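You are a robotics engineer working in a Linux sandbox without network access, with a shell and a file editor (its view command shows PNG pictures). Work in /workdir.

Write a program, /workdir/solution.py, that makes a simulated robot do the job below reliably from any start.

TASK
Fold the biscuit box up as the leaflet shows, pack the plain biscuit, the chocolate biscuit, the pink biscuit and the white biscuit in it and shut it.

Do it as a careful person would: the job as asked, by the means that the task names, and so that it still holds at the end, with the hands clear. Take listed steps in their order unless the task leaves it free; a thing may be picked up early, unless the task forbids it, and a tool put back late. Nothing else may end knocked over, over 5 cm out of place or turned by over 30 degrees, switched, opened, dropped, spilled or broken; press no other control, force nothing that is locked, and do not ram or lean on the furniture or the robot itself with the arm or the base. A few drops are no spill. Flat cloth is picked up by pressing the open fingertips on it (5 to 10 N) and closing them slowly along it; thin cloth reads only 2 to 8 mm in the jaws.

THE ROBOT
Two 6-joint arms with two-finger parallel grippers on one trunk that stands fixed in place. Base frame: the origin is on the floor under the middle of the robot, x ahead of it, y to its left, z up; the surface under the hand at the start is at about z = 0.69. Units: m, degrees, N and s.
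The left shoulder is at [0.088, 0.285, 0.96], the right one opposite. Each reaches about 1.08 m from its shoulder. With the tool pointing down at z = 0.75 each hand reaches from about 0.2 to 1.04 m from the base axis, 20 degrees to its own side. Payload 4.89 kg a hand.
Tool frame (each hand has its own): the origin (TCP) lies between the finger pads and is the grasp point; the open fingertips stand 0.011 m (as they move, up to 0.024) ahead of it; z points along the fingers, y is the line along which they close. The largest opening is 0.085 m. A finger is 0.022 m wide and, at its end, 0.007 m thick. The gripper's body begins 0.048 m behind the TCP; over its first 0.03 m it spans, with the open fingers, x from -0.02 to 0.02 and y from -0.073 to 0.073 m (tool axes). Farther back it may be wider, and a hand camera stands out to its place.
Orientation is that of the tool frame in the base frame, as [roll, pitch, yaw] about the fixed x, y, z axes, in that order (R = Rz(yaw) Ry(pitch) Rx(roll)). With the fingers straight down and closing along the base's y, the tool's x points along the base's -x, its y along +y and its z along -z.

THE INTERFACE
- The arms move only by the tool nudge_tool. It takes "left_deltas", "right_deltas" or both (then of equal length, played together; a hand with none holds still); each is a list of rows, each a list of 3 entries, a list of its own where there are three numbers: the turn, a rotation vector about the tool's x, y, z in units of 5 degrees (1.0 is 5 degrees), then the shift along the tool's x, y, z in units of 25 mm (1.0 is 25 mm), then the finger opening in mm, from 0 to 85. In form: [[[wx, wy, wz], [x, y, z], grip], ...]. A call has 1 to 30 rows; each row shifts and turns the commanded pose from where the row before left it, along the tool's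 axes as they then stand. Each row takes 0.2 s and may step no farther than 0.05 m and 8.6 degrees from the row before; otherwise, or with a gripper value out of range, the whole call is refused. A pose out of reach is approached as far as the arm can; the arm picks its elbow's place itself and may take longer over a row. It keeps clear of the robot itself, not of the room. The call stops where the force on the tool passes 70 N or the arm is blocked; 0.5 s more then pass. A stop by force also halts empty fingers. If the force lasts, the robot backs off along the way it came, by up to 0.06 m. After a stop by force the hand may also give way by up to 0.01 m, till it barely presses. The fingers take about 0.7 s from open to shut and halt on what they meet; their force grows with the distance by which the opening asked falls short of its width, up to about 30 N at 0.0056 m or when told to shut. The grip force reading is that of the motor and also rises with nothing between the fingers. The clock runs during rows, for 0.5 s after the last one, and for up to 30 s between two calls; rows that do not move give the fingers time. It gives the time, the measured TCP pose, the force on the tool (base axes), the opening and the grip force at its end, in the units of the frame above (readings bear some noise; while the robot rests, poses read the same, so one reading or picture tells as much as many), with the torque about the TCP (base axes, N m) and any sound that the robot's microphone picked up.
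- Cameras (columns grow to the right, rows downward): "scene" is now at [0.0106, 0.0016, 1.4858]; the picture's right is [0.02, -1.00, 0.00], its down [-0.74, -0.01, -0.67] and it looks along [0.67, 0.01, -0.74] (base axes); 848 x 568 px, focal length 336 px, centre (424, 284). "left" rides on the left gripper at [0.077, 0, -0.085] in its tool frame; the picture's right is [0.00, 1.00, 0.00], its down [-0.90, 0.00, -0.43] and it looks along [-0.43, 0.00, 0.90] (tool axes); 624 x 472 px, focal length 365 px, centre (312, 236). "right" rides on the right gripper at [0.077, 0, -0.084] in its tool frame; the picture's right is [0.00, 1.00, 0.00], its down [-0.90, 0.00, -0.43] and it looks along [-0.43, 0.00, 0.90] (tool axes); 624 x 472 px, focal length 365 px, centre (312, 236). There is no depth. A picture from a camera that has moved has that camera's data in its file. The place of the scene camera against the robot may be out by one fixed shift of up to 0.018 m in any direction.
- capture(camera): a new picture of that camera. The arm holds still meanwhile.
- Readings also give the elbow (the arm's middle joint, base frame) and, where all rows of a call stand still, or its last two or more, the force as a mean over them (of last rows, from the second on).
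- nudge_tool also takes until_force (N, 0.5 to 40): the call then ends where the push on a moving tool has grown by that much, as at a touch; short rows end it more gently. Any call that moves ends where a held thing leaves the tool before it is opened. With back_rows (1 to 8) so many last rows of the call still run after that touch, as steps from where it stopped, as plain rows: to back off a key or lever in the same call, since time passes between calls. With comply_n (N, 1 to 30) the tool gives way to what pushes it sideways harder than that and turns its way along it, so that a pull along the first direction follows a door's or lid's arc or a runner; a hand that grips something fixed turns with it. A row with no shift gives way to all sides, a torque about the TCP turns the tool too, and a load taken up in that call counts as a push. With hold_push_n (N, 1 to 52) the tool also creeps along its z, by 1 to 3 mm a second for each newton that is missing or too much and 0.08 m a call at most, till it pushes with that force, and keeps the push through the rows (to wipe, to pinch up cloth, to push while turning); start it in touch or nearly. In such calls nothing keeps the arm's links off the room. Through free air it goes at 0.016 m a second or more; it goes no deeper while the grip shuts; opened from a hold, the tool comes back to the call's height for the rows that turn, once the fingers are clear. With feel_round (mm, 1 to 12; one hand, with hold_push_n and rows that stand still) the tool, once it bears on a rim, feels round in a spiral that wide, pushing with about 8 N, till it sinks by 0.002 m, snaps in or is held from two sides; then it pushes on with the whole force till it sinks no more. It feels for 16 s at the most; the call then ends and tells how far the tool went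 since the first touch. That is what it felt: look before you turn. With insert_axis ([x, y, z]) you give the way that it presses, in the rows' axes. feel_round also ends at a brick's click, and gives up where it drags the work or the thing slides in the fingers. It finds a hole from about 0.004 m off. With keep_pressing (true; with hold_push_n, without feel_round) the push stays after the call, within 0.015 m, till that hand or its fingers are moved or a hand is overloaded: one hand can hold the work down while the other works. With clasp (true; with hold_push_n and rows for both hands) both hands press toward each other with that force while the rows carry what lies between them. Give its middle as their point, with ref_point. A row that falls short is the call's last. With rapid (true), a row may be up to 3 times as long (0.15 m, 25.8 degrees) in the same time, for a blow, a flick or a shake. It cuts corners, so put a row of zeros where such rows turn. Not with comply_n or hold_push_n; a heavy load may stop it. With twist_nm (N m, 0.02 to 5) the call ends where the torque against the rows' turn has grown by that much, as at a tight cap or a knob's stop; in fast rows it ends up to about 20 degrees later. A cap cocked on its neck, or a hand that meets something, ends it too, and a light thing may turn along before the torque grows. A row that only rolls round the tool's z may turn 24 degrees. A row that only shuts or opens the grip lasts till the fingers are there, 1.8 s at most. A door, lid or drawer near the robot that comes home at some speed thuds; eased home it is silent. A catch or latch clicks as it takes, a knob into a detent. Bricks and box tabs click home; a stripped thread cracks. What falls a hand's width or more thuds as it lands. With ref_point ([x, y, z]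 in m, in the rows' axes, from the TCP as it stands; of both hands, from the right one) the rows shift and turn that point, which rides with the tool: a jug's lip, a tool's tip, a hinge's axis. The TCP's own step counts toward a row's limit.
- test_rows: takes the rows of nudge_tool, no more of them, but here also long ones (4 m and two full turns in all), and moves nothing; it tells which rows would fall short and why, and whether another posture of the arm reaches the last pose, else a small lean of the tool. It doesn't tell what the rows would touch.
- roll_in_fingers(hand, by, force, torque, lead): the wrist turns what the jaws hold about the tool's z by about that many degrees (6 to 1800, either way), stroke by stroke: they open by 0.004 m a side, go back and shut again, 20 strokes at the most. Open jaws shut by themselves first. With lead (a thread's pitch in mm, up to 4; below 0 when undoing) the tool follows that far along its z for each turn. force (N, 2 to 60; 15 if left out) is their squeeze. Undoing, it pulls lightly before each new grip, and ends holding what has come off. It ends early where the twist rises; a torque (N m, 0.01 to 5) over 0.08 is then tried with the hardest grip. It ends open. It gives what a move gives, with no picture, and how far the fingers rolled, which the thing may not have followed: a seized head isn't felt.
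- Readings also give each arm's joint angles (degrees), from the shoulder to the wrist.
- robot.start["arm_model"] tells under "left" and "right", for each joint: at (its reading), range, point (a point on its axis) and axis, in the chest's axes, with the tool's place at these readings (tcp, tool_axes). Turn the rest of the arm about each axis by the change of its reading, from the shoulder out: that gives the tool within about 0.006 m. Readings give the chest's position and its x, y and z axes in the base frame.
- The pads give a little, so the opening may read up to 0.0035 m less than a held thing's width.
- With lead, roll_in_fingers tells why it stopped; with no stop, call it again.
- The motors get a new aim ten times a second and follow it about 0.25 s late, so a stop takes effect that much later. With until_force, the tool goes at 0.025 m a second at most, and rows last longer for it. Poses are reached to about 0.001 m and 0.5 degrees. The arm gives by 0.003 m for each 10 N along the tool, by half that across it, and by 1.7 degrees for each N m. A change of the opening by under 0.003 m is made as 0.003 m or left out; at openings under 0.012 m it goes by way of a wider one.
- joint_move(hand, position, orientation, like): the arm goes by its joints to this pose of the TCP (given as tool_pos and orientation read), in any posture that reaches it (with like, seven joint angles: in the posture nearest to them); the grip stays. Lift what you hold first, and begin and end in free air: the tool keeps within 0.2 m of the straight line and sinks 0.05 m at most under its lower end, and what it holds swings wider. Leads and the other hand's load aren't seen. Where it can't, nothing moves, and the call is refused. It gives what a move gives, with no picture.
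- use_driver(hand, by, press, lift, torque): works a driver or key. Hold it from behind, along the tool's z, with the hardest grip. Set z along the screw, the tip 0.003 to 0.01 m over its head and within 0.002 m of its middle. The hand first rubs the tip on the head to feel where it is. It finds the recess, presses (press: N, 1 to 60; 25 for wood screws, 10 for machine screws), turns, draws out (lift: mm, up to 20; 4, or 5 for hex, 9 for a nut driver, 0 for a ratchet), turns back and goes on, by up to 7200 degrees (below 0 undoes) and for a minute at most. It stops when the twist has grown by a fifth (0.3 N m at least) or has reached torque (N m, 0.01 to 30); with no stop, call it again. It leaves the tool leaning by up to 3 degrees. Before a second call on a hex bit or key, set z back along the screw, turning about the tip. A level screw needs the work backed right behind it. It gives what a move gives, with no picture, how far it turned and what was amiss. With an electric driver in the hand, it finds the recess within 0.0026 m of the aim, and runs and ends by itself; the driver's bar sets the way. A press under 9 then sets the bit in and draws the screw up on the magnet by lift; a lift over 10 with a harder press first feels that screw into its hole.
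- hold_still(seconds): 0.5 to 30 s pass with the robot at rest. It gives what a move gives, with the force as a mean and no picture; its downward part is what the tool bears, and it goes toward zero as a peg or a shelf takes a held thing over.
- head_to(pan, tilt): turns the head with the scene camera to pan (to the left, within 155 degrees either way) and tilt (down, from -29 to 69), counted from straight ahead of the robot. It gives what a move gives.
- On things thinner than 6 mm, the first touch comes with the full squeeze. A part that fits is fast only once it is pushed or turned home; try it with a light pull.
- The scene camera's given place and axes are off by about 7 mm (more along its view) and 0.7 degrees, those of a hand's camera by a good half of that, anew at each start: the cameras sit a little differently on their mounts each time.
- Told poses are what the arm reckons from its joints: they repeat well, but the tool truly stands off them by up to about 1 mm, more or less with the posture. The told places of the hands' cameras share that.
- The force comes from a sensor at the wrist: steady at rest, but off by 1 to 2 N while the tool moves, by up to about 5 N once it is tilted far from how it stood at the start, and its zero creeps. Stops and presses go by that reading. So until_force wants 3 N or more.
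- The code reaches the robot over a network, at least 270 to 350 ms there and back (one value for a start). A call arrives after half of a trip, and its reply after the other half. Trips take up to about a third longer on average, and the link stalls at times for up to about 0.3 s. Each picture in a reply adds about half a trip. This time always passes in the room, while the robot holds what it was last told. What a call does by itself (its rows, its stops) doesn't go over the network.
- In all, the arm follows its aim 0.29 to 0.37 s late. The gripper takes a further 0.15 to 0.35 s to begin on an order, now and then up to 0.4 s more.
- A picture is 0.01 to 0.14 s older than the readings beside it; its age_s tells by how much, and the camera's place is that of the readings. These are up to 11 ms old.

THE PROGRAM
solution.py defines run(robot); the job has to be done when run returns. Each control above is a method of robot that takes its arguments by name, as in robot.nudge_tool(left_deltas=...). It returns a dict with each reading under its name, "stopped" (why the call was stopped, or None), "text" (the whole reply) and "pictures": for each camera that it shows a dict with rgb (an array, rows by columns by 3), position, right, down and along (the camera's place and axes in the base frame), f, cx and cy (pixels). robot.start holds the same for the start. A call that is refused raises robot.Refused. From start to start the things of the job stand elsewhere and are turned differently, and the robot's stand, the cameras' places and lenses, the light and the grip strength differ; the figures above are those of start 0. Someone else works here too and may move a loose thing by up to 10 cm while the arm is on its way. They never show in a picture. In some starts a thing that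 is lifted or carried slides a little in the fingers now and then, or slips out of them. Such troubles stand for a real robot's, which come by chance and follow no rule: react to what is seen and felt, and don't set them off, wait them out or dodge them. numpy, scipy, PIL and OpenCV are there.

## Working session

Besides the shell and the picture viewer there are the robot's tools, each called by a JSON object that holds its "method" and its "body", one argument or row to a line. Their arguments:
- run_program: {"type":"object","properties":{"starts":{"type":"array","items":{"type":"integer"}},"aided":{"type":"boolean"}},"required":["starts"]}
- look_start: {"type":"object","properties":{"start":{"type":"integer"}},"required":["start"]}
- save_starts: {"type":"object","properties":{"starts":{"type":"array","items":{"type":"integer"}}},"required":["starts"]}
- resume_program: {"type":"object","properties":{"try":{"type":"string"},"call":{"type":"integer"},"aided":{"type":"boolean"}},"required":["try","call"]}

Start 0 reads:
t: 0.0
left_tool_pos: [0.6151, 0.3972, 1.0153]
left_orientation: [180.0, -0.1, 179.9]
left_wrist_force: [0.0, 0.0, 0.0]
left_ft_torque: [0.0, 0.0, 0.0]
left_width: 0.0853
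left_finger_force: 0.1
left_joint angles: [-11.7, 9.1, 0.0, 99.1, 108.1, 90.0, -11.7]
left_elbow: [0.1271, 0.4271, 1.3797]
right_tool_pos: [0.5721, -0.2191, 0.9829]
right_orientation: [180.0, -0.1, 179.9]
right_wrist_force: [0.0, 0.0, 0.0]
right_ft_torque: [0.0, 0.0, 0.0]
right_width: 0.0853
right_finger_force: 0.0
right_joint angles: [7.3, 10.0, 0.0, 103.1, 113.0, 90.0, 7.4]
right_elbow: [0.1321, -0.4041, 1.379]
chest position: [0.0, -0.0, 0.96]
chest axes: [[1.0, -0.0004, 0.0], [0.0004, 1.0, 0.0], [0.0, 0.0, 1.0]]
head pan, tilt: [1.0, 47.8]
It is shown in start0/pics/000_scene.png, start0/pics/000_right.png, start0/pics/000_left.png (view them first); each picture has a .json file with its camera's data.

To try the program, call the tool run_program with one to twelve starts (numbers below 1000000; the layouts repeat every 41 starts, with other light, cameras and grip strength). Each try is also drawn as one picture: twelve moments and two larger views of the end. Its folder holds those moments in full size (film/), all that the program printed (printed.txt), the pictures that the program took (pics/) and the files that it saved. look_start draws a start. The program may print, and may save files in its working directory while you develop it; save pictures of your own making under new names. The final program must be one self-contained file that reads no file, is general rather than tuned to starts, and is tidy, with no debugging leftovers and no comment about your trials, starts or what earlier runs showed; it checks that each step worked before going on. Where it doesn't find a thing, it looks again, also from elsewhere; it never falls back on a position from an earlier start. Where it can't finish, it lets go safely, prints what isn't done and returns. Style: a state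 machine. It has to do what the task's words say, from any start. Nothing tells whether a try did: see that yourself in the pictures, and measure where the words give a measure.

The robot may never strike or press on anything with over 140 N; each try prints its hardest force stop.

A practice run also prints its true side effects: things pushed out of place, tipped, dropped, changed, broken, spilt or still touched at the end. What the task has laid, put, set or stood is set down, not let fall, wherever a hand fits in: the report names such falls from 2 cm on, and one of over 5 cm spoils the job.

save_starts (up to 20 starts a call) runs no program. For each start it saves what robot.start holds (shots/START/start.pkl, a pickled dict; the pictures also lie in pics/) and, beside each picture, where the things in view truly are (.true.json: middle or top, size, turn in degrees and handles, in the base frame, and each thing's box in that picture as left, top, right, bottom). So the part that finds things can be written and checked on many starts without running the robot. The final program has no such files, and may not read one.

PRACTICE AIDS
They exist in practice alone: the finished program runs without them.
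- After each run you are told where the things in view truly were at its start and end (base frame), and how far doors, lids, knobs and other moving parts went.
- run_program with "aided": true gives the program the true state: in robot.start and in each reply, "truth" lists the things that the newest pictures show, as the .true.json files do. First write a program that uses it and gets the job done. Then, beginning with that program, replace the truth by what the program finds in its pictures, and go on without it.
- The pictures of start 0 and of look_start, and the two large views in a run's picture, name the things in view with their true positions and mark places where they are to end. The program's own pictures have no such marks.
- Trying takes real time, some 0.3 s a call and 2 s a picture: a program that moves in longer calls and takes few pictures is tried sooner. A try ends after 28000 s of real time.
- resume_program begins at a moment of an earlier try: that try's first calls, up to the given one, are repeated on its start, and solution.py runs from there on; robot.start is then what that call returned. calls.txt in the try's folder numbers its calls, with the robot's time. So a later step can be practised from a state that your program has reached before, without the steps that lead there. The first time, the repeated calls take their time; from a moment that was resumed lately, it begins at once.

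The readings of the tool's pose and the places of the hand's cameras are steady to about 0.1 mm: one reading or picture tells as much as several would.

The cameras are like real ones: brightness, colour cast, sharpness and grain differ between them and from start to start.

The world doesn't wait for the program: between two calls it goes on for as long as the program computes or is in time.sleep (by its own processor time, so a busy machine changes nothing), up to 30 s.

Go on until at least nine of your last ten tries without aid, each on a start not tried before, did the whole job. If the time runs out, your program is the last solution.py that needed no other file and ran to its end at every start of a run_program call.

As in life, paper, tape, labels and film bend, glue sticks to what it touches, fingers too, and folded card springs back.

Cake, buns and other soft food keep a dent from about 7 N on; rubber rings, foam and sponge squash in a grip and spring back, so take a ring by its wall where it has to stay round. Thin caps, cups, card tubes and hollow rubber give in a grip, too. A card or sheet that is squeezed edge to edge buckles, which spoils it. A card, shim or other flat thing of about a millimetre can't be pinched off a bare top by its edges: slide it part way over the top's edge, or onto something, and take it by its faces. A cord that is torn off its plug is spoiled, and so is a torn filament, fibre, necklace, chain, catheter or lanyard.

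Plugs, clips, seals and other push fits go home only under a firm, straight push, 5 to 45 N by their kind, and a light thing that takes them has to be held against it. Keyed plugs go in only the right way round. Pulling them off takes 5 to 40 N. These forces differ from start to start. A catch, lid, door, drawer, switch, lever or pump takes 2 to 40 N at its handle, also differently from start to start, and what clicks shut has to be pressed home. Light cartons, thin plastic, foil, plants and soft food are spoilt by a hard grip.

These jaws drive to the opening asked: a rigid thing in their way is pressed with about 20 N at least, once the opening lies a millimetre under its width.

```bash
cd /workdir; ls -laR . | head -50; for f in start0/pics/*.json; do echo $f; cat $f; echo; done; nproc; free -g; python3 --version
```

```text
.:
total 16
drwxr-xr-x  4 agent agent 4096 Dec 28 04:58 .
drwxr-xr-x 22 root  root  4096 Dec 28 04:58 ..
drwxr-xr-x  2 agent agent 4096 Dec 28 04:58 pics
drwxr-xr-x  3 agent agent 4096 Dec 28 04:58 start0

./pics:
total 8
drwxr-xr-x 2 agent agent 4096 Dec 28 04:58 .
drwxr-xr-x 4 agent agent 4096 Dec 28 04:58 ..

./start0:
total 12
drwxr-xr-x 3 agent agent 4096 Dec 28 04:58 .
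drwxr-xr-x 4 agent agent 4096 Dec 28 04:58 ..
drwxr-xr-x 2 agent agent 4096 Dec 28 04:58 pics

./start0/pics:
total 1412
drwxr-xr-x 2 agent agent   4096 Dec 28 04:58 .
drwxr-xr-x 3 agent agent   4096 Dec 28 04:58 ..
-rw-r--r-- 1 agent agent    196 Jan  1  1970 000_left.json
-rw-r--r-- 1 agent agent 360680 Jan  1  1970 000_left.png
-rw-r--r-- 1 agent agent    194 Jan  1  1970 000_right.json
-rw-r--r-- 1 agent agent 373795 Jan  1  1970 000_right.png
-rw-r--r-- 1 agent agent    197 Jan  1  1970 000_scene.json
-rw-r--r-- 1 agent agent 683925 Jan  1  1970 000_scene.png
start0/pics/000_left.json
{"position": [0.5376, 0.3965, 1.0998], "right": [0.0017, 1.0, 0.0002], "down": [0.9032, -0.0016, 0.4291], "along": [0.4291, -0.0006, -0.9032], "f": 365.4, "cx": 312.0, "cy": 236.0, "age_s": 0.049}
start0/pics/000_right.json
{"position": [0.4961, -0.2184, 1.067], "right": [0.0013, 1.0, 0.0005], "down": [0.903, -0.0015, 0.4298], "along": [0.4298, -0.0002, -0.903], "f": 365.4, "cx": 312.0, "cy": 236.0, "age_s": 0.033}
start0/pics/000_scene.json
{"position": [0.0106, 0.0016, 1.4858], "right": [0.0164, -0.9999, 0.0], "down": [-0.7407, -0.0121, -0.6717], "along": [0.6717, 0.011, -0.7408], "f": 336.0, "cx": 424.0, "cy": 284.0, "age_s": 0.046}
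2
               total        used        free      shared  buff/cache   available
Mem:               3           0           3           0           0           3
Swap:              0           0           0
Python 3.13.15
```

View /workdir/start0/pics/000_scene.png

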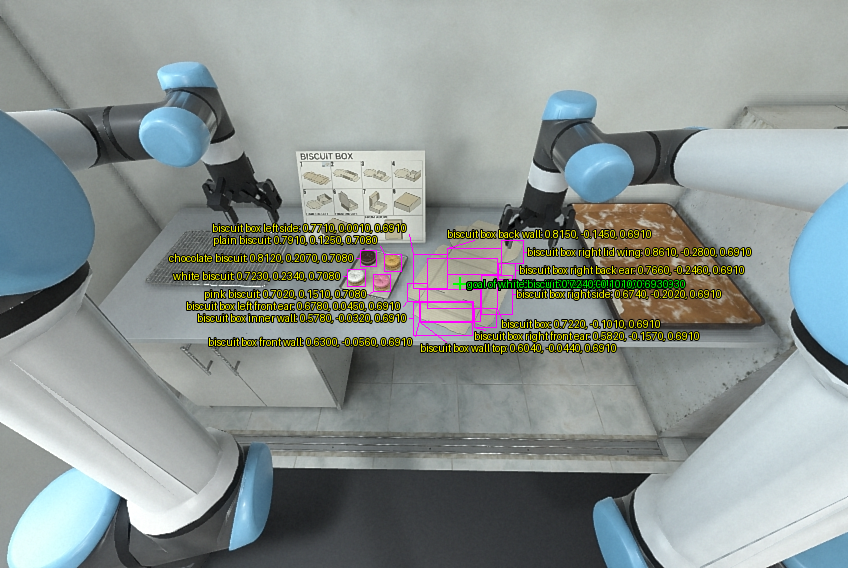

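View /workdir/start0/pics/000_right.png

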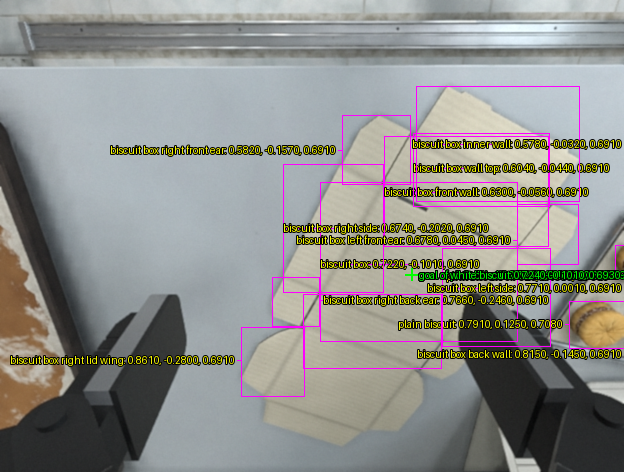

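View /workdir/start0/pics/000_left.png

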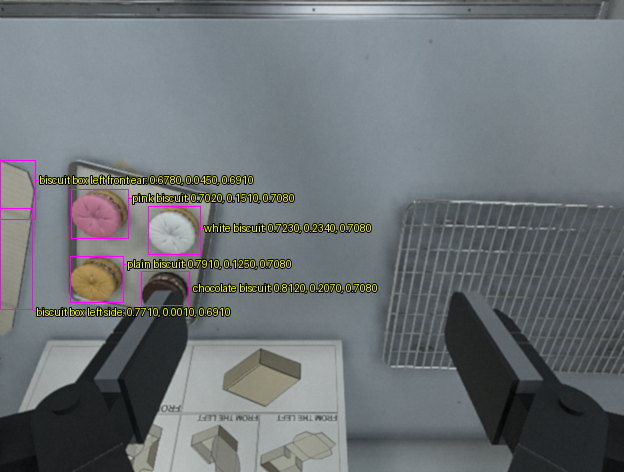

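{"method": "save_starts", "body": {
  "starts": [0,1,2,3,4,5,6,7,8,9,10,11,12,13,14,15,16,17,18,19]
}}

```text
shots/0: start.pkl, pics/000_scene.true.json, pics/000_right.true.json, pics/000_left.true.json
shots/1: start.pkl, pics/000_scene.true.json, pics/000_right.true.json, pics/000_left.true.json
shots/2: start.pkl, pics/000_scene.true.json, pics/000_right.true.json, pics/000_left.true.json
shots/3: start.pkl, pics/000_scene.true.json, pics/000_right.true.json, pics/000_left.true.json
shots/4: start.pkl, pics/000_scene.true.json, pics/000_right.true.json, pics/000_left.true.json
shots/5: start.pkl, pics/000_scene.true.json, pics/000_right.true.json, pics/000_left.true.json
shots/6: start.pkl, pics/000_scene.true.json, pics/000_right.true.json, pics/000_left.true.json
shots/7: start.pkl, pics/000_scene.true.json, pics/000_right.true.json, pics/000_left.true.json
shots/8: start.pkl, pics/000_scene.true.json, pics/000_right.true.json, pics/000_left.true.json
shots/9: start.pkl, pics/000_scene.true.json, pics/000_right.true.json, pics/000_left.true.json
shots/10: start.pkl, pics/000_scene.true.json, pics/000_right.true.json, pics/000_left.true.json
shots/11: start.pkl, pics/000_scene.true.json, pics/000_right.true.json, pics/000_left.true.json
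shots/12: start.pkl, pics/000_scene.true.json, pics/000_right.true.json, pics/000_left.true.json
shots/13: start.pkl, pics/000_scene.true.json, pics/000_right.true.json, pics/000_left.true.json
shots/14: start.pkl, pics/000_scene.true.json, pics/000_right.true.json, pics/000_left.true.json
shots/15: start.pkl, pics/000_scene.true.json, pics/000_right.true.json, pics/000_left.true.json
shots/16: start.pkl, pics/000_scene.true.json, pics/000_right.true.json, pics/000_left.true.json
shots/17: start.pkl, pics/000_scene.true.json, pics/000_right.true.json, pics/000_left.true.json
shots/18: start.pkl, pics/000_scene.true.json, pics/000_right.true.json, pics/000_left.true.json
shots/19: start.pkl, pics/000_scene.true.json, pics/000_right.true.json, pics/000_left.true.json
```

```bash
cd /workdir; ls shots shots/0 pics | head -60; cat shots/0/*scene*.true.json 2>/dev/null | head -100
```

```text
pics:

shots:
0
1
10
11
12
13
14
15
16
17
18
19
2
3
4
5
6
7
8
9

shots/0:
pics
start.pkl
```

```bash
cd /workdir; ls shots/0/pics; cat shots/0/pics/000_scene.true.json; echo; python3 -c "
import pickle
d=pickle.load(open('shots/0/start.pkl','rb'))
for k,v in d.items():
    if k=='pictures':
        for c,p in v.items(): print(c,{a:(b.shape if a=='rgb' else b) for a,b in p.items()})
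    else: print(k,':',v)
"; pip list 2>/dev/null
```

```text
000_left.json
000_left.png
000_left.true.json
000_right.json
000_right.png
000_right.true.json
000_scene.json
000_scene.png
000_scene.true.json
{"time_s": 0.0, "things": [{"name": "biscuit box", "centre": [0.722, -0.101, 0.691], "size": [0.173, 0.153, 0.003], "yaw": -116.0, "tilt": 0, "foot_top_z": [0.69, 0.693], "box": [427, 258, 497, 308]}, {"name": "plain biscuit", "centre": [0.791, 0.125, 0.708], "size": [0.052, 0.052, 0.028], "yaw": -16.0, "tilt": 0, "foot_top_z": [0.694, 0.722], "box": [384, 254, 401, 271]}, {"name": "biscuit box inside", "top": [0.724, -0.101, 0.693], "size": [0.146, 0.116], "yaw": -116.0}, {"name": "chocolate biscuit", "centre": [0.812, 0.207, 0.708], "size": [0.052, 0.052, 0.028], "yaw": 34.0, "tilt": 0, "foot_top_z": [0.694, 0.722], "box": [360, 250, 376, 266]}, {"name": "pink biscuit", "centre": [0.702, 0.151, 0.708], "size": [0.052, 0.052, 0.028], "yaw": 84.0, "tilt": 0, "foot_top_z": [0.694, 0.722], "box": [373, 274, 390, 291]}, {"name": "white biscuit", "centre": [0.723, 0.234, 0.708], "size": [0.052, 0.052, 0.028], "yaw": 134.0, "tilt": 0, "foot_top_z": [0.694, 0.722], "box": [347, 269, 365, 286]}, {"name": "biscuit box right front ear", "centre": [0.582, -0.157, 0.691], "handles": [[0.563, -0.144, 0.691]], "moves": "turns", "axis": [0.43, 0.9, 0.0], "pivot": [0.608, -0.171, 0.691], "now": -0.0, "shut_open": [90.0, 0.0], "box": [474, 308, 496, 327]}, {"name": "biscuit box right side", "centre": [0.674, -0.202, 0.691], "moves": "turns", "axis": [-0.9, 0.43, 0.0], "pivot": [0.685, -0.179, 0.691], "now": -0.0, "shut_open": [90.0, 0.0], "box": [481, 275, 512, 314]}, {"name": "biscuit box front wall", "centre": [0.63, -0.056, 0.691], "moves": "turns", "axis": [0.43, 0.9, 0.0], "pivot":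 [0.653, -0.068, 0.691], "now": -0.0, "shut_open": [90.0, 0.0], "box": [419, 289, 480, 321]}, {"name": "biscuit box wall top", "centre": [0.604, -0.044, 0.691], "moves": "turns", "axis": [0.43, 0.9, 0.0], "pivot": [0.607, -0.046, 0.691], "now": -0.0, "shut_open": [90.0, 0.0], "box": [420, 301, 473, 322]}, {"name": "biscuit box inner wall", "centre": [0.578, -0.032, 0.691], "handles": [[0.563, -0.024, 0.691]], "moves": "turns", "axis": [0.43, 0.9, 0.0], "pivot": [0.601, -0.043, 0.691], "now": -0.0, "shut_open": [90.0, 0.0], "box": [413, 302, 472, 335]}, {"name": "biscuit box right back ear", "centre": [0.766, -0.246, 0.691], "handles": [[0.787, -0.251, 0.691]], "moves": "turns", "axis": [-0.43, -0.9, 0.0], "pivot": [0.74, -0.234, 0.691], "now": 0.0, "shut_open": [90.0, 0.0], "box": [498, 263, 515, 279]}, {"name": "biscuit box back wall", "centre": [0.815, -0.145, 0.691], "moves": "turns", "axis": [-0.43, -0.9, 0.0], "pivot": [0.791, -0.134, 0.691], "now": -0.0, "shut_open": [90.0, 0.0], "box": [447, 248, 501, 274]}, {"name": "biscuit box left front ear", "centre": [0.678, 0.045, 0.691], "handles": [[0.653, 0.045, 0.691]], "moves": "turns", "axis": [0.43, 0.9, 0.0], "pivot": [0.705, 0.033, 0.691], "now": -0.0, "shut_open": [90.0, 0.0], "box": [407, 283, 427, 301]}, {"name": "biscuit box right lid wing", "centre": [0.861, -0.28, 0.691], "handles": [[0.865, -0.299, 0.691]], "moves": "turns", "axis": [-0.9, 0.43, 0.0], "pivot": [0.867, -0.261, 0.691], "now": 0.0, "shut_open": [90.0, 0.0], "box": [501, 240, 523, 263]}, {"name": "biscuit box left side", "centre": [0.771, 0.001, 0.691], "moves": "turns", "axis": [0.9, -0.43, 0.0], "pivot": [0.76, -0.023, 0.691], "now": -0.0, "shut_open": [90.0, 0.0], "box": [413, 254, 447, 288]}]}
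stopped : None
text : t: 0.0
left_tool_pos: [0.6151, 0.3972, 1.0153]
left_orientation: [180.0, -0.1, 179.9]
left_wrist_force: [0.0, 0.0, 0.0]
left_ft_torque: [0.0, 0.0, 0.0]
left_width: 0.0853
left_finger_force: 0.1
left_joint angles: [-11.7, 9.1, 0.0, 99.1, 108.1, 90.0, -11.7]
left_elbow: [0.1271, 0.4271, 1.3797]
right_tool_pos: [0.5721, -0.2191, 0.9829]
right_orientation: [180.0, -0.1, 179.9]
right_wrist_force: [0.0, 0.0, 0.0]
right_ft_torque: [0.0, 0.0, 0.0]
right_width: 0.0853
right_finger_force: 0.0
right_joint angles: [7.3, 10.0, 0.0, 103.1, 113.0, 90.0, 7.4]
right_elbow: [0.1321, -0.4041, 1.379]
chest position: [0.0, -0.0, 0.96]
chest axes: [[1.0, -0.0004, 0.0], [0.0004, 1.0, 0.0], [0.0, 0.0, 1.0]]
head pan, tilt: [1.0, 47.8]
t : 0.0
left_tool_pos : [0.6151, 0.3972, 1.0153]
left_orientation : [180.0, -0.1, 179.9]
left_wrist_force : [0.0, 0.0, 0.0]
left_ft_torque : [0.0, 0.0, 0.0]
left_width : 0.0853
left_finger_force : 0.1
left_joint angles : [-11.7, 9.1, 0.0, 99.1, 108.1, 90.0, -11.7]
left_elbow : [0.1271, 0.4271, 1.3797]
right_tool_pos : [0.5721, -0.2191, 0.9829]
right_orientation : [180.0, -0.1, 179.9]
right_wrist_force : [0.0, 0.0, 0.0]
right_ft_torque : [0.0, 0.0, 0.0]
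right_width : 0.0853
right_finger_force : 0.0
right_joint angles : [7.3, 10.0, 0.0, 103.1, 113.0, 90.0, 7.4]
right_elbow : [0.1321, -0.4041, 1.379]
chest position : [0.0, -0.0, 0.96]
chest axes : [[1.0, -0.0004, 0.0], [0.0004, 1.0, 0.0], [0.0, 0.0, 1.0]]
head pan, tilt : [1.0, 47.8]
scene {'position': array([0.0106, 0.0016, 1.4858]), 'right': array([ 0.0164, -0.9999,  0.    ]), 'down': array([-0.7407, -0.0121, -0.6717]), 'along': array([ 0.6717,  0.011 , -0.7408]), 'f': 336.0, 'cx': 424.0, 'cy': 284.0, 'age_s': 0.046, 'rgb': (568, 848, 3)}
right {'position': array([ 0.4961, -0.2184,  1.067 ]), 'right': array([1.3e-03, 1.0e+00, 5.0e-04]), 'down': array([ 0.903 , -0.0015,  0.4298]), 'along': array([ 4.298e-01, -2.000e-04, -9.030e-01]), 'f': 365.4, 'cx': 312.0, 'cy': 236.0, 'age_s': 0.033, 'rgb': (472, 624, 3)}
left {'position': array([0.5376, 0.3965, 1.0998]), 'right': array([1.7e-03, 1.0e+00, 2.0e-04]), 'down': array([ 0.9032, -0.0016,  0.4291]), 'along': array([ 4.291e-01, -6.000e-04, -9.032e-01]), 'f': 365.4, 'cx': 312.0, 'cy': 236.0, 'age_s': 0.049, 'rgb': (472, 624, 3)}
arm_model : {'left': {'at': [-11.66, 9.06, 0.0, 99.13, 108.09, 89.97, -11.72], 'range': [[-170.0, 170.0], [-95.0, 112.0], [0.0, 0.0], [2.0, 164.0], [-66.0, 273.0], [-170.0, 170.0], [-175.0, 175.0]], 'point': [[0.06, 0.42, 0.0], [0.0879, 0.2848, 0.0], [0.0879, 0.2848, 0.0], [0.127, 0.4267, 0.4197], [0.4917, 0.5019, 0.2973], [0.5174, 0.3775, 0.2973], [0.6151, 0.3976, 0.1971]], 'axis': [[0.0, 0.0, -1.0], [-0.202, 0.9794, 0.0], [0.0, 0.0, 0.0], [-0.202, 0.9794, 0.0], [0.202, -0.9794, 0.0], [0.9794, 0.202, -0.0018], [0.0017, 0.0009, 1.0]], 'slides': [False, False, False, False, False, False, False], 'tcp': [0.6149, 0.3975, 0.055], 'tool_axes': [[-1.0, 0.001, 0.0017], [0.001, 1.0, -0.0009], [-0.0017, -0.0009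, -1.0]]}, 'right': {'at': [7.33, 9.95, 0.0, 103.13, 113.01, 90.03, 7.37], 'range': [[-170.0, 170.0], [-95.0, 112.0], [0.0, 0.0], [2.0, 164.0], [-66.0, 273.0], [-170.0, 170.0], [-175.0, 175.0]], 'point': [[0.06, -0.42, 0.0], [0.0424, -0.2831, 0.0], [0.0424, -0.2831, 0.0], [0.132, -0.4037, 0.4186], [0.4896, -0.3577, 0.2649], [0.4734, -0.2317, 0.2649], [0.5725, -0.219, 0.1648]], 'axis': [[0.0, 0.0, 1.0], [-0.1276, 0.9918, 0.0], [0.0, 0.0, 0.0], [-0.1276, 0.9918, 0.0], [0.1276, -0.9918, 0.0], [-0.9918, -0.1276, 0.0012], [-0.0012, -0.0006, -1.0]], 'slides': [False, False, False, False, False, False, False], 'tcp': [0.5723, -0.2191, 0.0228], 'tool_axes': [[-1.0, 0.0007, 0.0012], [0.0007, 1.0, -0.0006], [-0.0012, -0.0006, -1.0]]}}
```

{"method": "save_starts", "body": {
  "starts": [20,21,22,23,24,25,26,27,28,29,30,31,32,33,34,35,36,37,38,39]
}}

```text
shots/20: start.pkl, pics/000_scene.true.json, pics/000_right.true.json, pics/000_left.true.json
shots/21: start.pkl, pics/000_scene.true.json, pics/000_right.true.json, pics/000_left.true.json
shots/22: start.pkl, pics/000_scene.true.json, pics/000_right.true.json, pics/000_left.true.json
shots/23: start.pkl, pics/000_scene.true.json, pics/000_right.true.json, pics/000_left.true.json
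shots/24: start.pkl, pics/000_scene.true.json, pics/000_right.true.json, pics/000_left.true.json
shots/25: start.pkl, pics/000_scene.true.json, pics/000_right.true.json, pics/000_left.true.json
shots/26: start.pkl, pics/000_scene.true.json, pics/000_right.true.json, pics/000_left.true.json
shots/27: start.pkl, pics/000_scene.true.json, pics/000_right.true.json, pics/000_left.true.json
shots/28: start.pkl, pics/000_scene.true.json, pics/000_right.true.json, pics/000_left.true.json
shots/29: start.pkl, pics/000_scene.true.json, pics/000_right.true.json, pics/000_left.true.json
shots/30: start.pkl, pics/000_scene.true.json, pics/000_right.true.json, pics/000_left.true.json
shots/31: start.pkl, pics/000_scene.true.json, pics/000_right.true.json, pics/000_left.true.json
shots/32: start.pkl, pics/000_scene.true.json, pics/000_right.true.json, pics/000_left.true.json
shots/33: start.pkl, pics/000_scene.true.json, pics/000_right.true.json, pics/000_left.true.json
shots/34: start.pkl, pics/000_scene.true.json, pics/000_right.true.json, pics/000_left.true.json
shots/35: start.pkl, pics/000_scene.true.json, pics/000_right.true.json, pics/000_left.true.json
shots/36: start.pkl, pics/000_scene.true.json, pics/000_right.true.json, pics/000_left.true.json
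shots/37: start.pkl, pics/000_scene.true.json, pics/000_right.true.json, pics/000_left.true.json
shots/38: start.pkl, pics/000_scene.true.json, pics/000_right.true.json, pics/000_left.true.json
shots/39: start.pkl, pics/000_scene.true.json, pics/000_right.true.json, pics/000_left.true.json
```

```bash
cd /workdir; mkdir -p w; python3 -c "
from PIL import Image
import json
for c,W,H in (('scene',848,568),):
  for k in range(0,40,20):
    M=Image.new('RGB',(4*480,5*260))
    for i in range(20):
        im=Image.open(f'shots/{k+i}/pics/000_{c}.png').convert('RGB').crop((184,120,664,380))
        M.paste(im,((i%4)*480,(i//4)*260))
    M.save(f'w/m_{c}{k}.png')
for s in range(40):
    T={}
    for c in ('scene','right','left'):
        for t in json.load(open(f'shots/{s}/pics/000_{c}.true.json'))['things']: T[t['name']]=t
    b=T.get('biscuit box')
    print(s,b and (b['centre'],b['size'],b['yaw']),T.get('biscuit box inside',{}).get('size'),[ (T[n]['centre'][:2],T[n]['size'][0],T[n]['size'][2]) for n in ('plain biscuit','white biscuit') if n in T], len(T))
"
```

```text
0 ([0.722, -0.101, 0.691], [0.173, 0.153, 0.003], -116.0) [0.146, 0.116] [([0.791, 0.125], 0.052, 0.028), ([0.723, 0.234], 0.052, 0.028)] 16
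1 ([0.677, -0.035, 0.691], [0.173, 0.153, 0.003], -109.0) [0.146, 0.116] [([0.702, 0.198], 0.052, 0.028), ([0.811, 0.267], 0.052, 0.028)] 16
2 ([0.62, -0.111, 0.691], [0.173, 0.153, 0.003], -96.0) [0.146, 0.116] [([0.573, 0.247], 0.052, 0.028), ([0.613, 0.125], 0.052, 0.028)] 16
3 ([0.664, -0.13, 0.691], [0.173, 0.153, 0.003], -90.0) [0.146, 0.116] [([0.713, 0.172], 0.052, 0.028), ([0.586, 0.191], 0.052, 0.028)] 16
4 ([0.692, -0.141, 0.691], [0.173, 0.153, 0.003], -93.0) [0.146, 0.116] [([0.802, 0.188], 0.052, 0.028), ([0.74, 0.075], 0.052, 0.028)] 16
5 ([0.647, -0.064, 0.691], [0.173, 0.153, 0.003], -111.0) [0.146, 0.116] [([0.643, 0.148], 0.052, 0.028), ([0.575, 0.256], 0.052, 0.028)] 16
6 ([0.714, -0.153, 0.691], [0.173, 0.153, 0.003], -107.0) [0.146, 0.116] [([0.791, 0.113], 0.052, 0.028), ([0.665, 0.135], 0.052, 0.028)] 16
7 ([0.663, -0.211, 0.691], [0.173, 0.153, 0.003], -119.0) [0.146, 0.116] [([0.824, -0.002], 0.052, 0.028), ([0.72, 0.073], 0.052, 0.028)] 16
8 ([0.667, -0.166, 0.691], [0.173, 0.153, 0.003], -105.0) [0.146, 0.116] [([0.812, 0.173], 0.052, 0.028), ([0.711, 0.094], 0.052, 0.028)] 16
9 ([0.696, -0.072, 0.691], [0.173, 0.153, 0.003], -102.0) [0.146, 0.116] [([0.588, 0.23], 0.052, 0.028), ([0.664, 0.126], 0.052, 0.028)] 16
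10 ([0.69, -0.194, 0.691], [0.173, 0.153, 0.003], -92.0) [0.146, 0.116] [([0.752, 0.027], 0.052, 0.028), ([0.639, 0.087], 0.052, 0.028)] 16
11 ([0.731, -0.271, 0.691], [0.173, 0.153, 0.003], -95.0) [0.146, 0.116] [([0.593, 0.03], 0.052, 0.028), ([0.721, 0.037], 0.052, 0.028)] 16
12 ([0.684, -0.076, 0.691], [0.173, 0.153, 0.003], -87.0) [0.146, 0.116] [([0.747, 0.252], 0.052, 0.028), ([0.687, 0.139], 0.052, 0.028)] 16
13 ([0.712, -0.175, 0.691], [0.173, 0.153, 0.003], -102.0) [0.146, 0.116] [([0.781, 0.141], 0.052, 0.028), ([0.713, 0.032], 0.052, 0.028)] 16
14 ([0.61, -0.225, 0.691], [0.173, 0.153, 0.003], -106.0) [0.146, 0.116] [([0.776, 0.057], 0.052, 0.028), ([0.676, -0.023], 0.052, 0.028)] 16
15 ([0.719, -0.159, 0.691], [0.173, 0.153, 0.003], -107.0) [0.146, 0.116] [([0.746, 0.171], 0.052, 0.028), ([0.642, 0.097], 0.052, 0.028)] 16
16 ([0.741, -0.202, 0.691], [0.173, 0.153, 0.003], -106.0) [0.146, 0.116] [([0.636, 0.022], 0.052, 0.028), ([0.677, 0.143], 0.052, 0.028)] 16
17 ([0.664, -0.09, 0.691], [0.173, 0.153, 0.003], -108.0) [0.146, 0.116] [([0.719, 0.196], 0.052, 0.028), ([0.791, 0.089], 0.052, 0.028)] 16
18 ([0.698, -0.065, 0.691], [0.173, 0.153, 0.003], -105.0) [0.146, 0.116] [([0.653, 0.166], 0.052, 0.028), ([0.763, 0.232], 0.052, 0.028)] 16
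19 ([0.642, -0.214, 0.691], [0.173, 0.153, 0.003], -98.0) [0.146, 0.116] [([0.624, 0.115], 0.052, 0.028), ([0.695, 0.008], 0.052, 0.028)] 16
20 ([0.567, -0.124, 0.691], [0.173, 0.153, 0.003], -108.0) [0.146, 0.116] [([0.595, 0.076], 0.052, 0.028), ([0.681, 0.171], 0.052, 0.028)] 16
21 ([0.691, -0.08, 0.691], [0.173, 0.153, 0.003], -118.0) [0.146, 0.116] [([0.813, 0.228], 0.052, 0.028), ([0.686, 0.206], 0.052, 0.028)] 16
22 ([0.687, -0.216, 0.691], [0.173, 0.153, 0.003], -86.0) [0.146, 0.116] [([0.666, 0.121], 0.052, 0.028), ([0.586, 0.021], 0.052, 0.028)] 16
23 ([0.661, -0.223, 0.691], [0.173, 0.153, 0.003], -90.0) [0.146, 0.116] [([0.633, 0.012], 0.052, 0.028), ([0.671, 0.134], 0.052, 0.028)] 16
24 ([0.672, -0.091, 0.691], [0.173, 0.153, 0.003], -108.0) [0.146, 0.116] [([0.605, 0.212], 0.052, 0.028), ([0.701, 0.127], 0.052, 0.028)] 16
25 ([0.687, -0.145, 0.691], [0.173, 0.153, 0.003], -118.0) [0.146, 0.116] [([0.707, 0.068], 0.052, 0.028), ([0.675, 0.192], 0.052, 0.028)] 16
26 ([0.685, -0.219, 0.691], [0.173, 0.153, 0.003], -107.0) [0.146, 0.116] [([0.725, 0.0], 0.052, 0.028), ([0.619, 0.073], 0.052, 0.028)] 16
27 ([0.652, -0.171, 0.691], [0.173, 0.153, 0.003], -111.0) [0.146, 0.116] [([0.719, 0.149], 0.052, 0.028), ([0.6, 0.102], 0.052, 0.028)] 16
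28 ([0.61, -0.21, 0.691], [0.173, 0.153, 0.003], -101.0) [0.146, 0.116] [([0.743, 0.014], 0.052, 0.028), ([0.67, 0.119], 0.052, 0.028)] 16
29 ([0.569, -0.159, 0.691], [0.173, 0.153, 0.003], -99.0) [0.146, 0.116] [([0.612, 0.069], 0.052, 0.028), ([0.628, 0.196], 0.052, 0.028)] 16
30 ([0.738, -0.222, 0.691], [0.173, 0.153, 0.003], -103.0) [0.146, 0.116] [([0.723, 0.087], 0.052, 0.028), ([0.79, -0.023], 0.052, 0.028)] 16
31 ([0.714, -0.142, 0.691], [0.173, 0.153, 0.003], -105.0) [0.146, 0.116] [([0.84, 0.137], 0.052, 0.028), ([0.713, 0.126], 0.052, 0.028)] 16
32 ([0.755, -0.25, 0.691], [0.173, 0.153, 0.003], -101.0) [0.146, 0.116] [([0.732, -0.04], 0.052, 0.028), ([0.736, 0.088], 0.052, 0.028)] 16
33 ([0.743, -0.051, 0.691], [0.173, 0.153, 0.003], -124.0) [0.146, 0.116] [([0.626, 0.229], 0.052, 0.028), ([0.754, 0.236], 0.052, 0.028)] 16
34 ([0.675, -0.176, 0.691], [0.173, 0.153, 0.003], -90.0) [0.146, 0.116] [([0.668, 0.174], 0.052, 0.028), ([0.682, 0.047], 0.052, 0.028)] 16
35 ([0.62, -0.228, 0.691], [0.173, 0.153, 0.003], -92.0) [0.146, 0.116] [([0.616, -0.004], 0.052, 0.028), ([0.688, 0.103], 0.052, 0.028)] 16
36 ([0.721, -0.159, 0.691], [0.173, 0.153, 0.003], -107.0) [0.146, 0.116] [([0.692, 0.152], 0.052, 0.028), ([0.743, 0.035], 0.052, 0.028)] 16
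37 ([0.623, -0.052, 0.691], [0.173, 0.153, 0.003], -99.0) [0.146, 0.116] [([0.64, 0.276], 0.052, 0.028), ([0.551, 0.185], 0.052, 0.028)] 16
38 ([0.647, -0.149, 0.691], [0.173, 0.153, 0.003], -93.0) [0.146, 0.116] [([0.581, 0.156], 0.052, 0.028), ([0.688, 0.084], 0.052, 0.028)] 16
39 ([0.613, -0.236, 0.691], [0.173, 0.153, 0.003], -101.0) [0.146, 0.116] [([0.698, -0.014], 0.052, 0.028), ([0.61, 0.08], 0.052, 0.028)] 16
```

View /workdir/w/m_scene0.png

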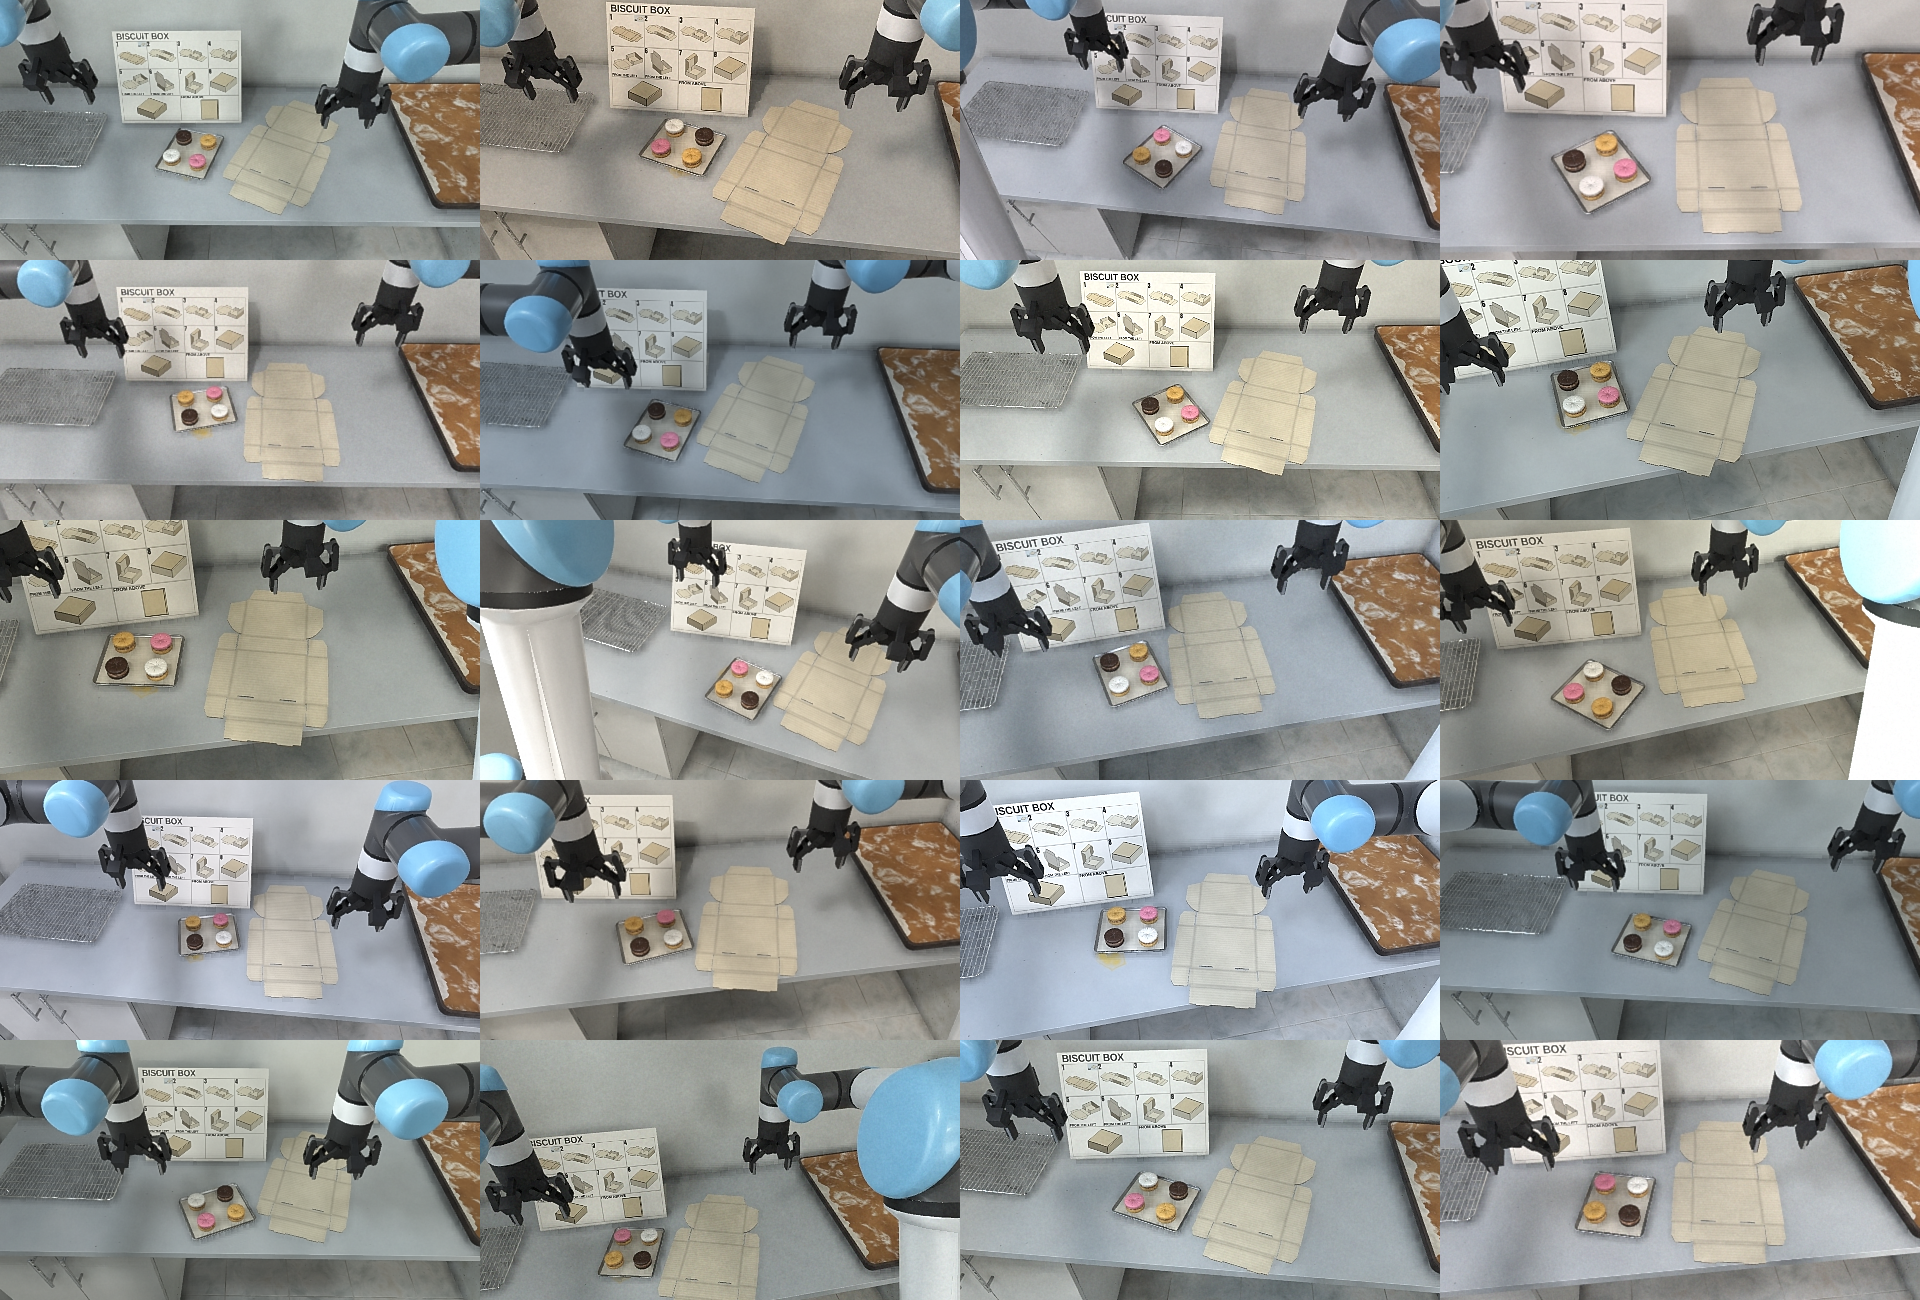

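View /workdir/w/m_scene20.png

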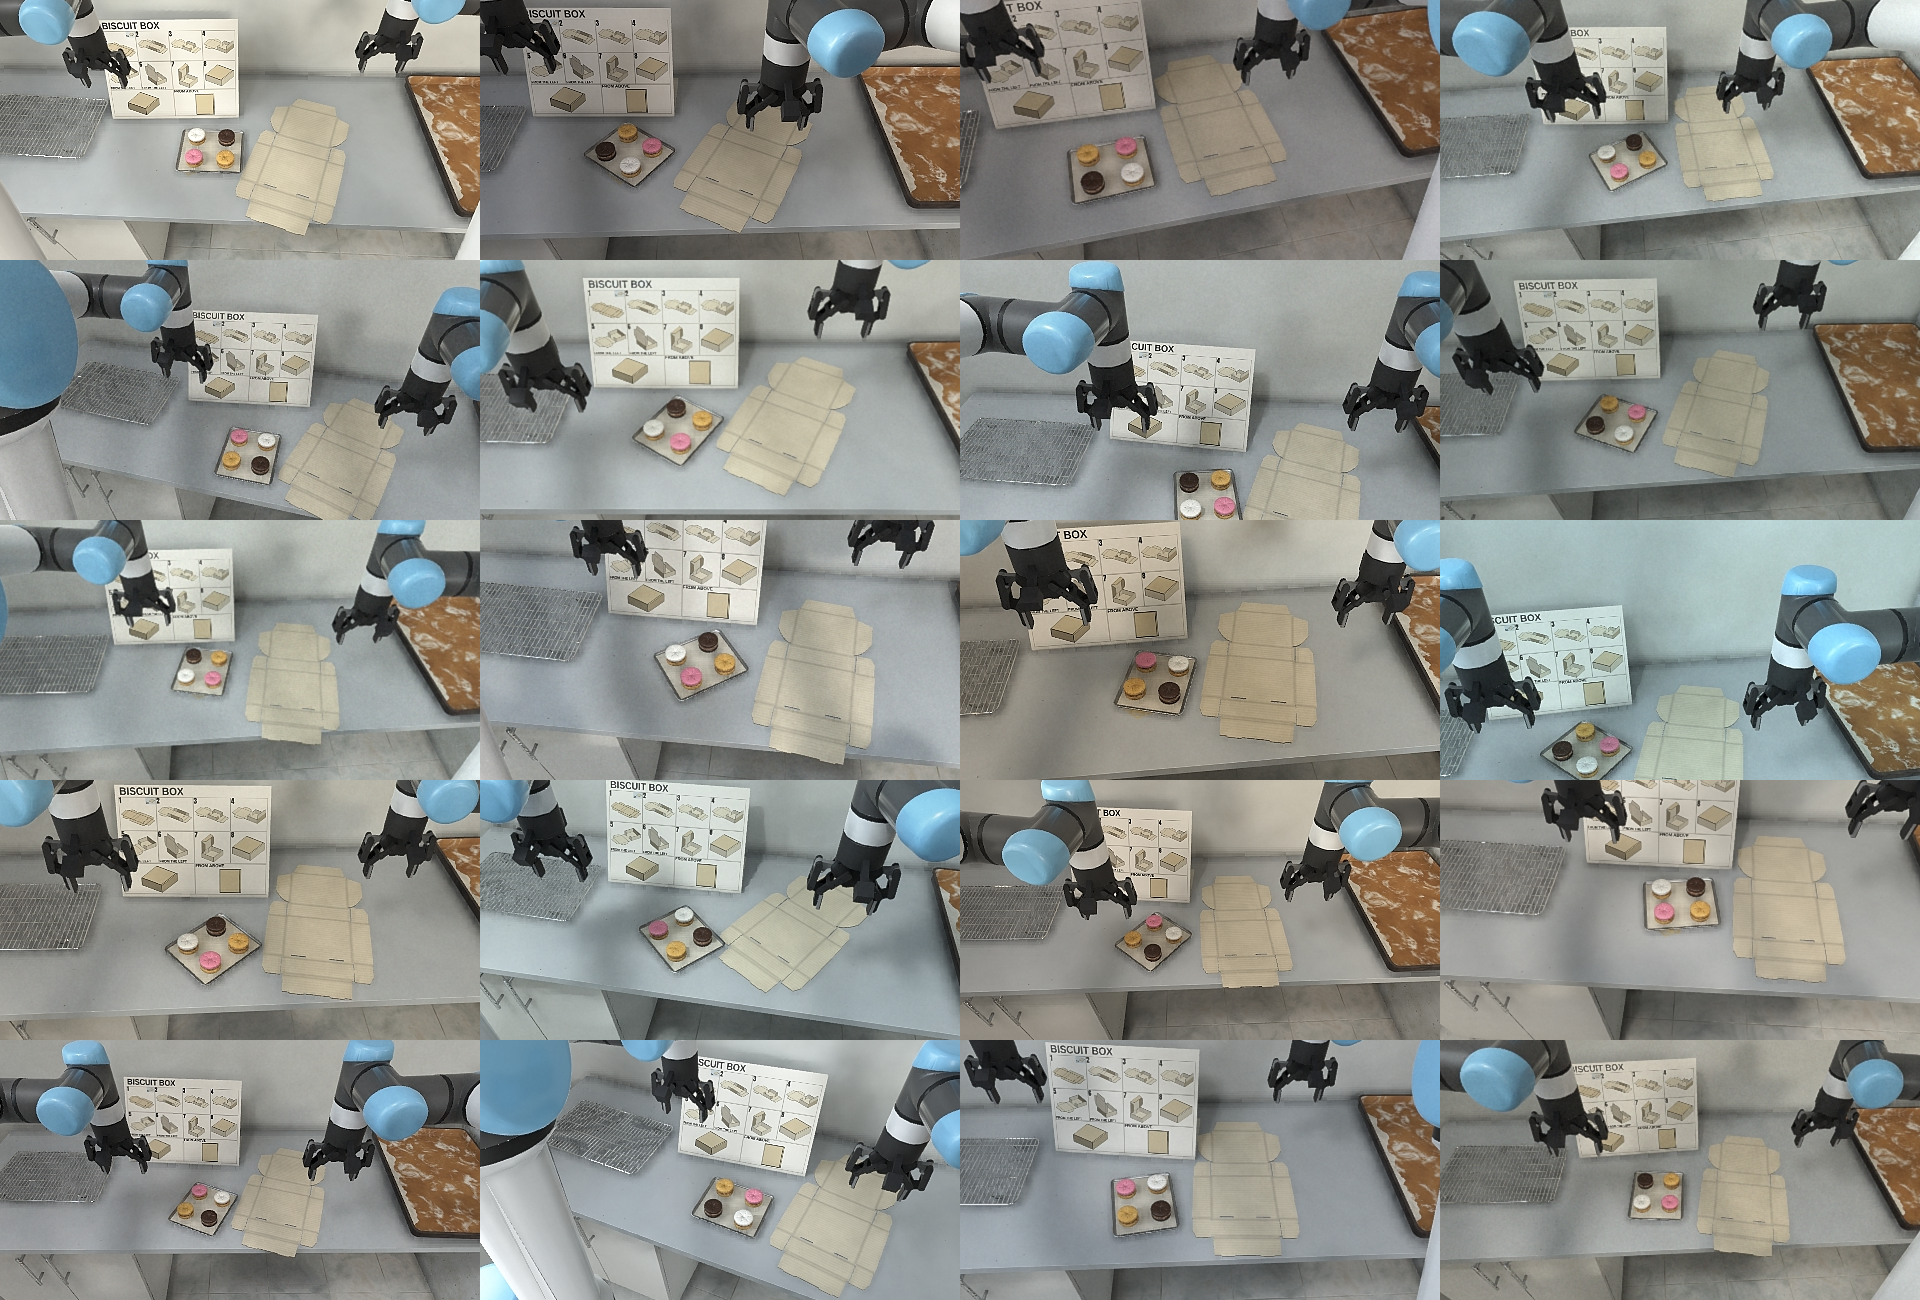

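```bash
cd /workdir; cat > lib0.py <<'EOF'
import numpy as np, json
from scipy.spatial.transform import Rotation as Rot
from PIL import Image
DOWN=np.diag([-1.,1.,-1.])
def rot(axis,deg):
    a=np.array({'x':[1,0,0],'y':[0,1,0],'z':[0,0,1]}[axis] if isinstance(axis,str) else axis,float)
    return Rot.from_rotvec(a/np.linalg.norm(a)*np.radians(deg)).as_matrix()
class Bot:
    def __init__(s,robot):
        s.r=robot; s.last=robot.start
        s.grip={h:float(np.clip(s.last[h+'_width']*1000,0,85)) for h in('left','right')}
    def pose(s,h):
        return np.array(s.last[h+'_tool_pos'],float),Rot.from_euler('xyz',s.last[h+'_orientation'],degrees=True).as_matrix()
    def rows(s,h,p1,R1,grip,n):
        p,R=s.pose(h); rv=Rot.from_matrix(R.T@R1).as_rotvec(); d=(np.array(p1)-p)/n; out=[]
        for i in range(n):
            out.append([list(np.degrees(rv)/n/5),list(R.T@d/0.025),grip]); R=R@Rot.from_rotvec(rv/n).as_matrix()
        return out
    def go(s,h,p1,R1=None,grip=None,step=0.04,turn=7,**kw):
        p,R=s.pose(h)
        if R1 is None: R1=R
        if grip is not None: s.grip[h]=grip
        n=int(max(1,np.ceil(np.linalg.norm(np.array(p1)-p)/step),np.ceil(np.degrees(Rot.from_matrix(R.T@R1).magnitude())/turn)))
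        rows=s.rows(h,p1,R1,s.grip[h],n)
        for i in range(0,n,30):
            s.last=s.r.nudge_tool(**{h+'_deltas':rows[i:i+30]},**kw)
            if s.last['stopped']: print('stopped',s.last['stopped']); break
        p,R=s.pose(h)
        print(h,'at',p.round(4),'err',((p-p1)*1000).round(1),'F',s.last[h+'_wrist_force'],'t',s.last['t'],list(s.last.get('pictures',{})))
    def snap(s,cam):
        return s.r.capture(camera=cam)
EOF
cat > solution.py <<'EOF'
import sys; sys.path.insert(0,'/workdir')
from lib0 import *
def run(robot):
    b=Bot(robot)
    print([m for m in dir(robot) if not m.startswith('_')])
    print(json.dumps(robot.start['truth'])[:3000])
    b.go('left',[0.72,0.22,0.95],rot('y',-45)@DOWN)
    print(b.last['text'])
    r=b.snap('left'); print(r['text']); print(r.keys())
    b.go('left',[0.82,0.27,0.90],rot('y',-45)@DOWN); b.snap('left')
    b.go('left',[0.82,0.12,0.90],rot('y',-45)@DOWN); b.snap('left')
    b.go('left',[0.82,0.12,0.84],rot('y',-45)@DOWN); b.snap('left')
    b.go('left',[0.82,0.27,0.84],rot('y',-45)@DOWN); b.snap('left')
    b.go('left',[0.6,0.4,1.0],DOWN)
    Rb=rot('z',-26)
    for u in (-0.15,0.0,0.15):
        b.go('right',np.array([0.722,-0.101,0.86])+Rb@np.array([u,0,0]),Rb@rot('y',25)@DOWN); r=b.snap('right'); print(json.dumps(r.get('truth')))
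    b.go('right',np.array([0.722,-0.101,0.76])+Rb@np.array([-0.1,-0.17,0]),Rb@rot('z',90)@rot('y',-45)@DOWN); b.snap('right')
EOF
```

```text
(no output)
```

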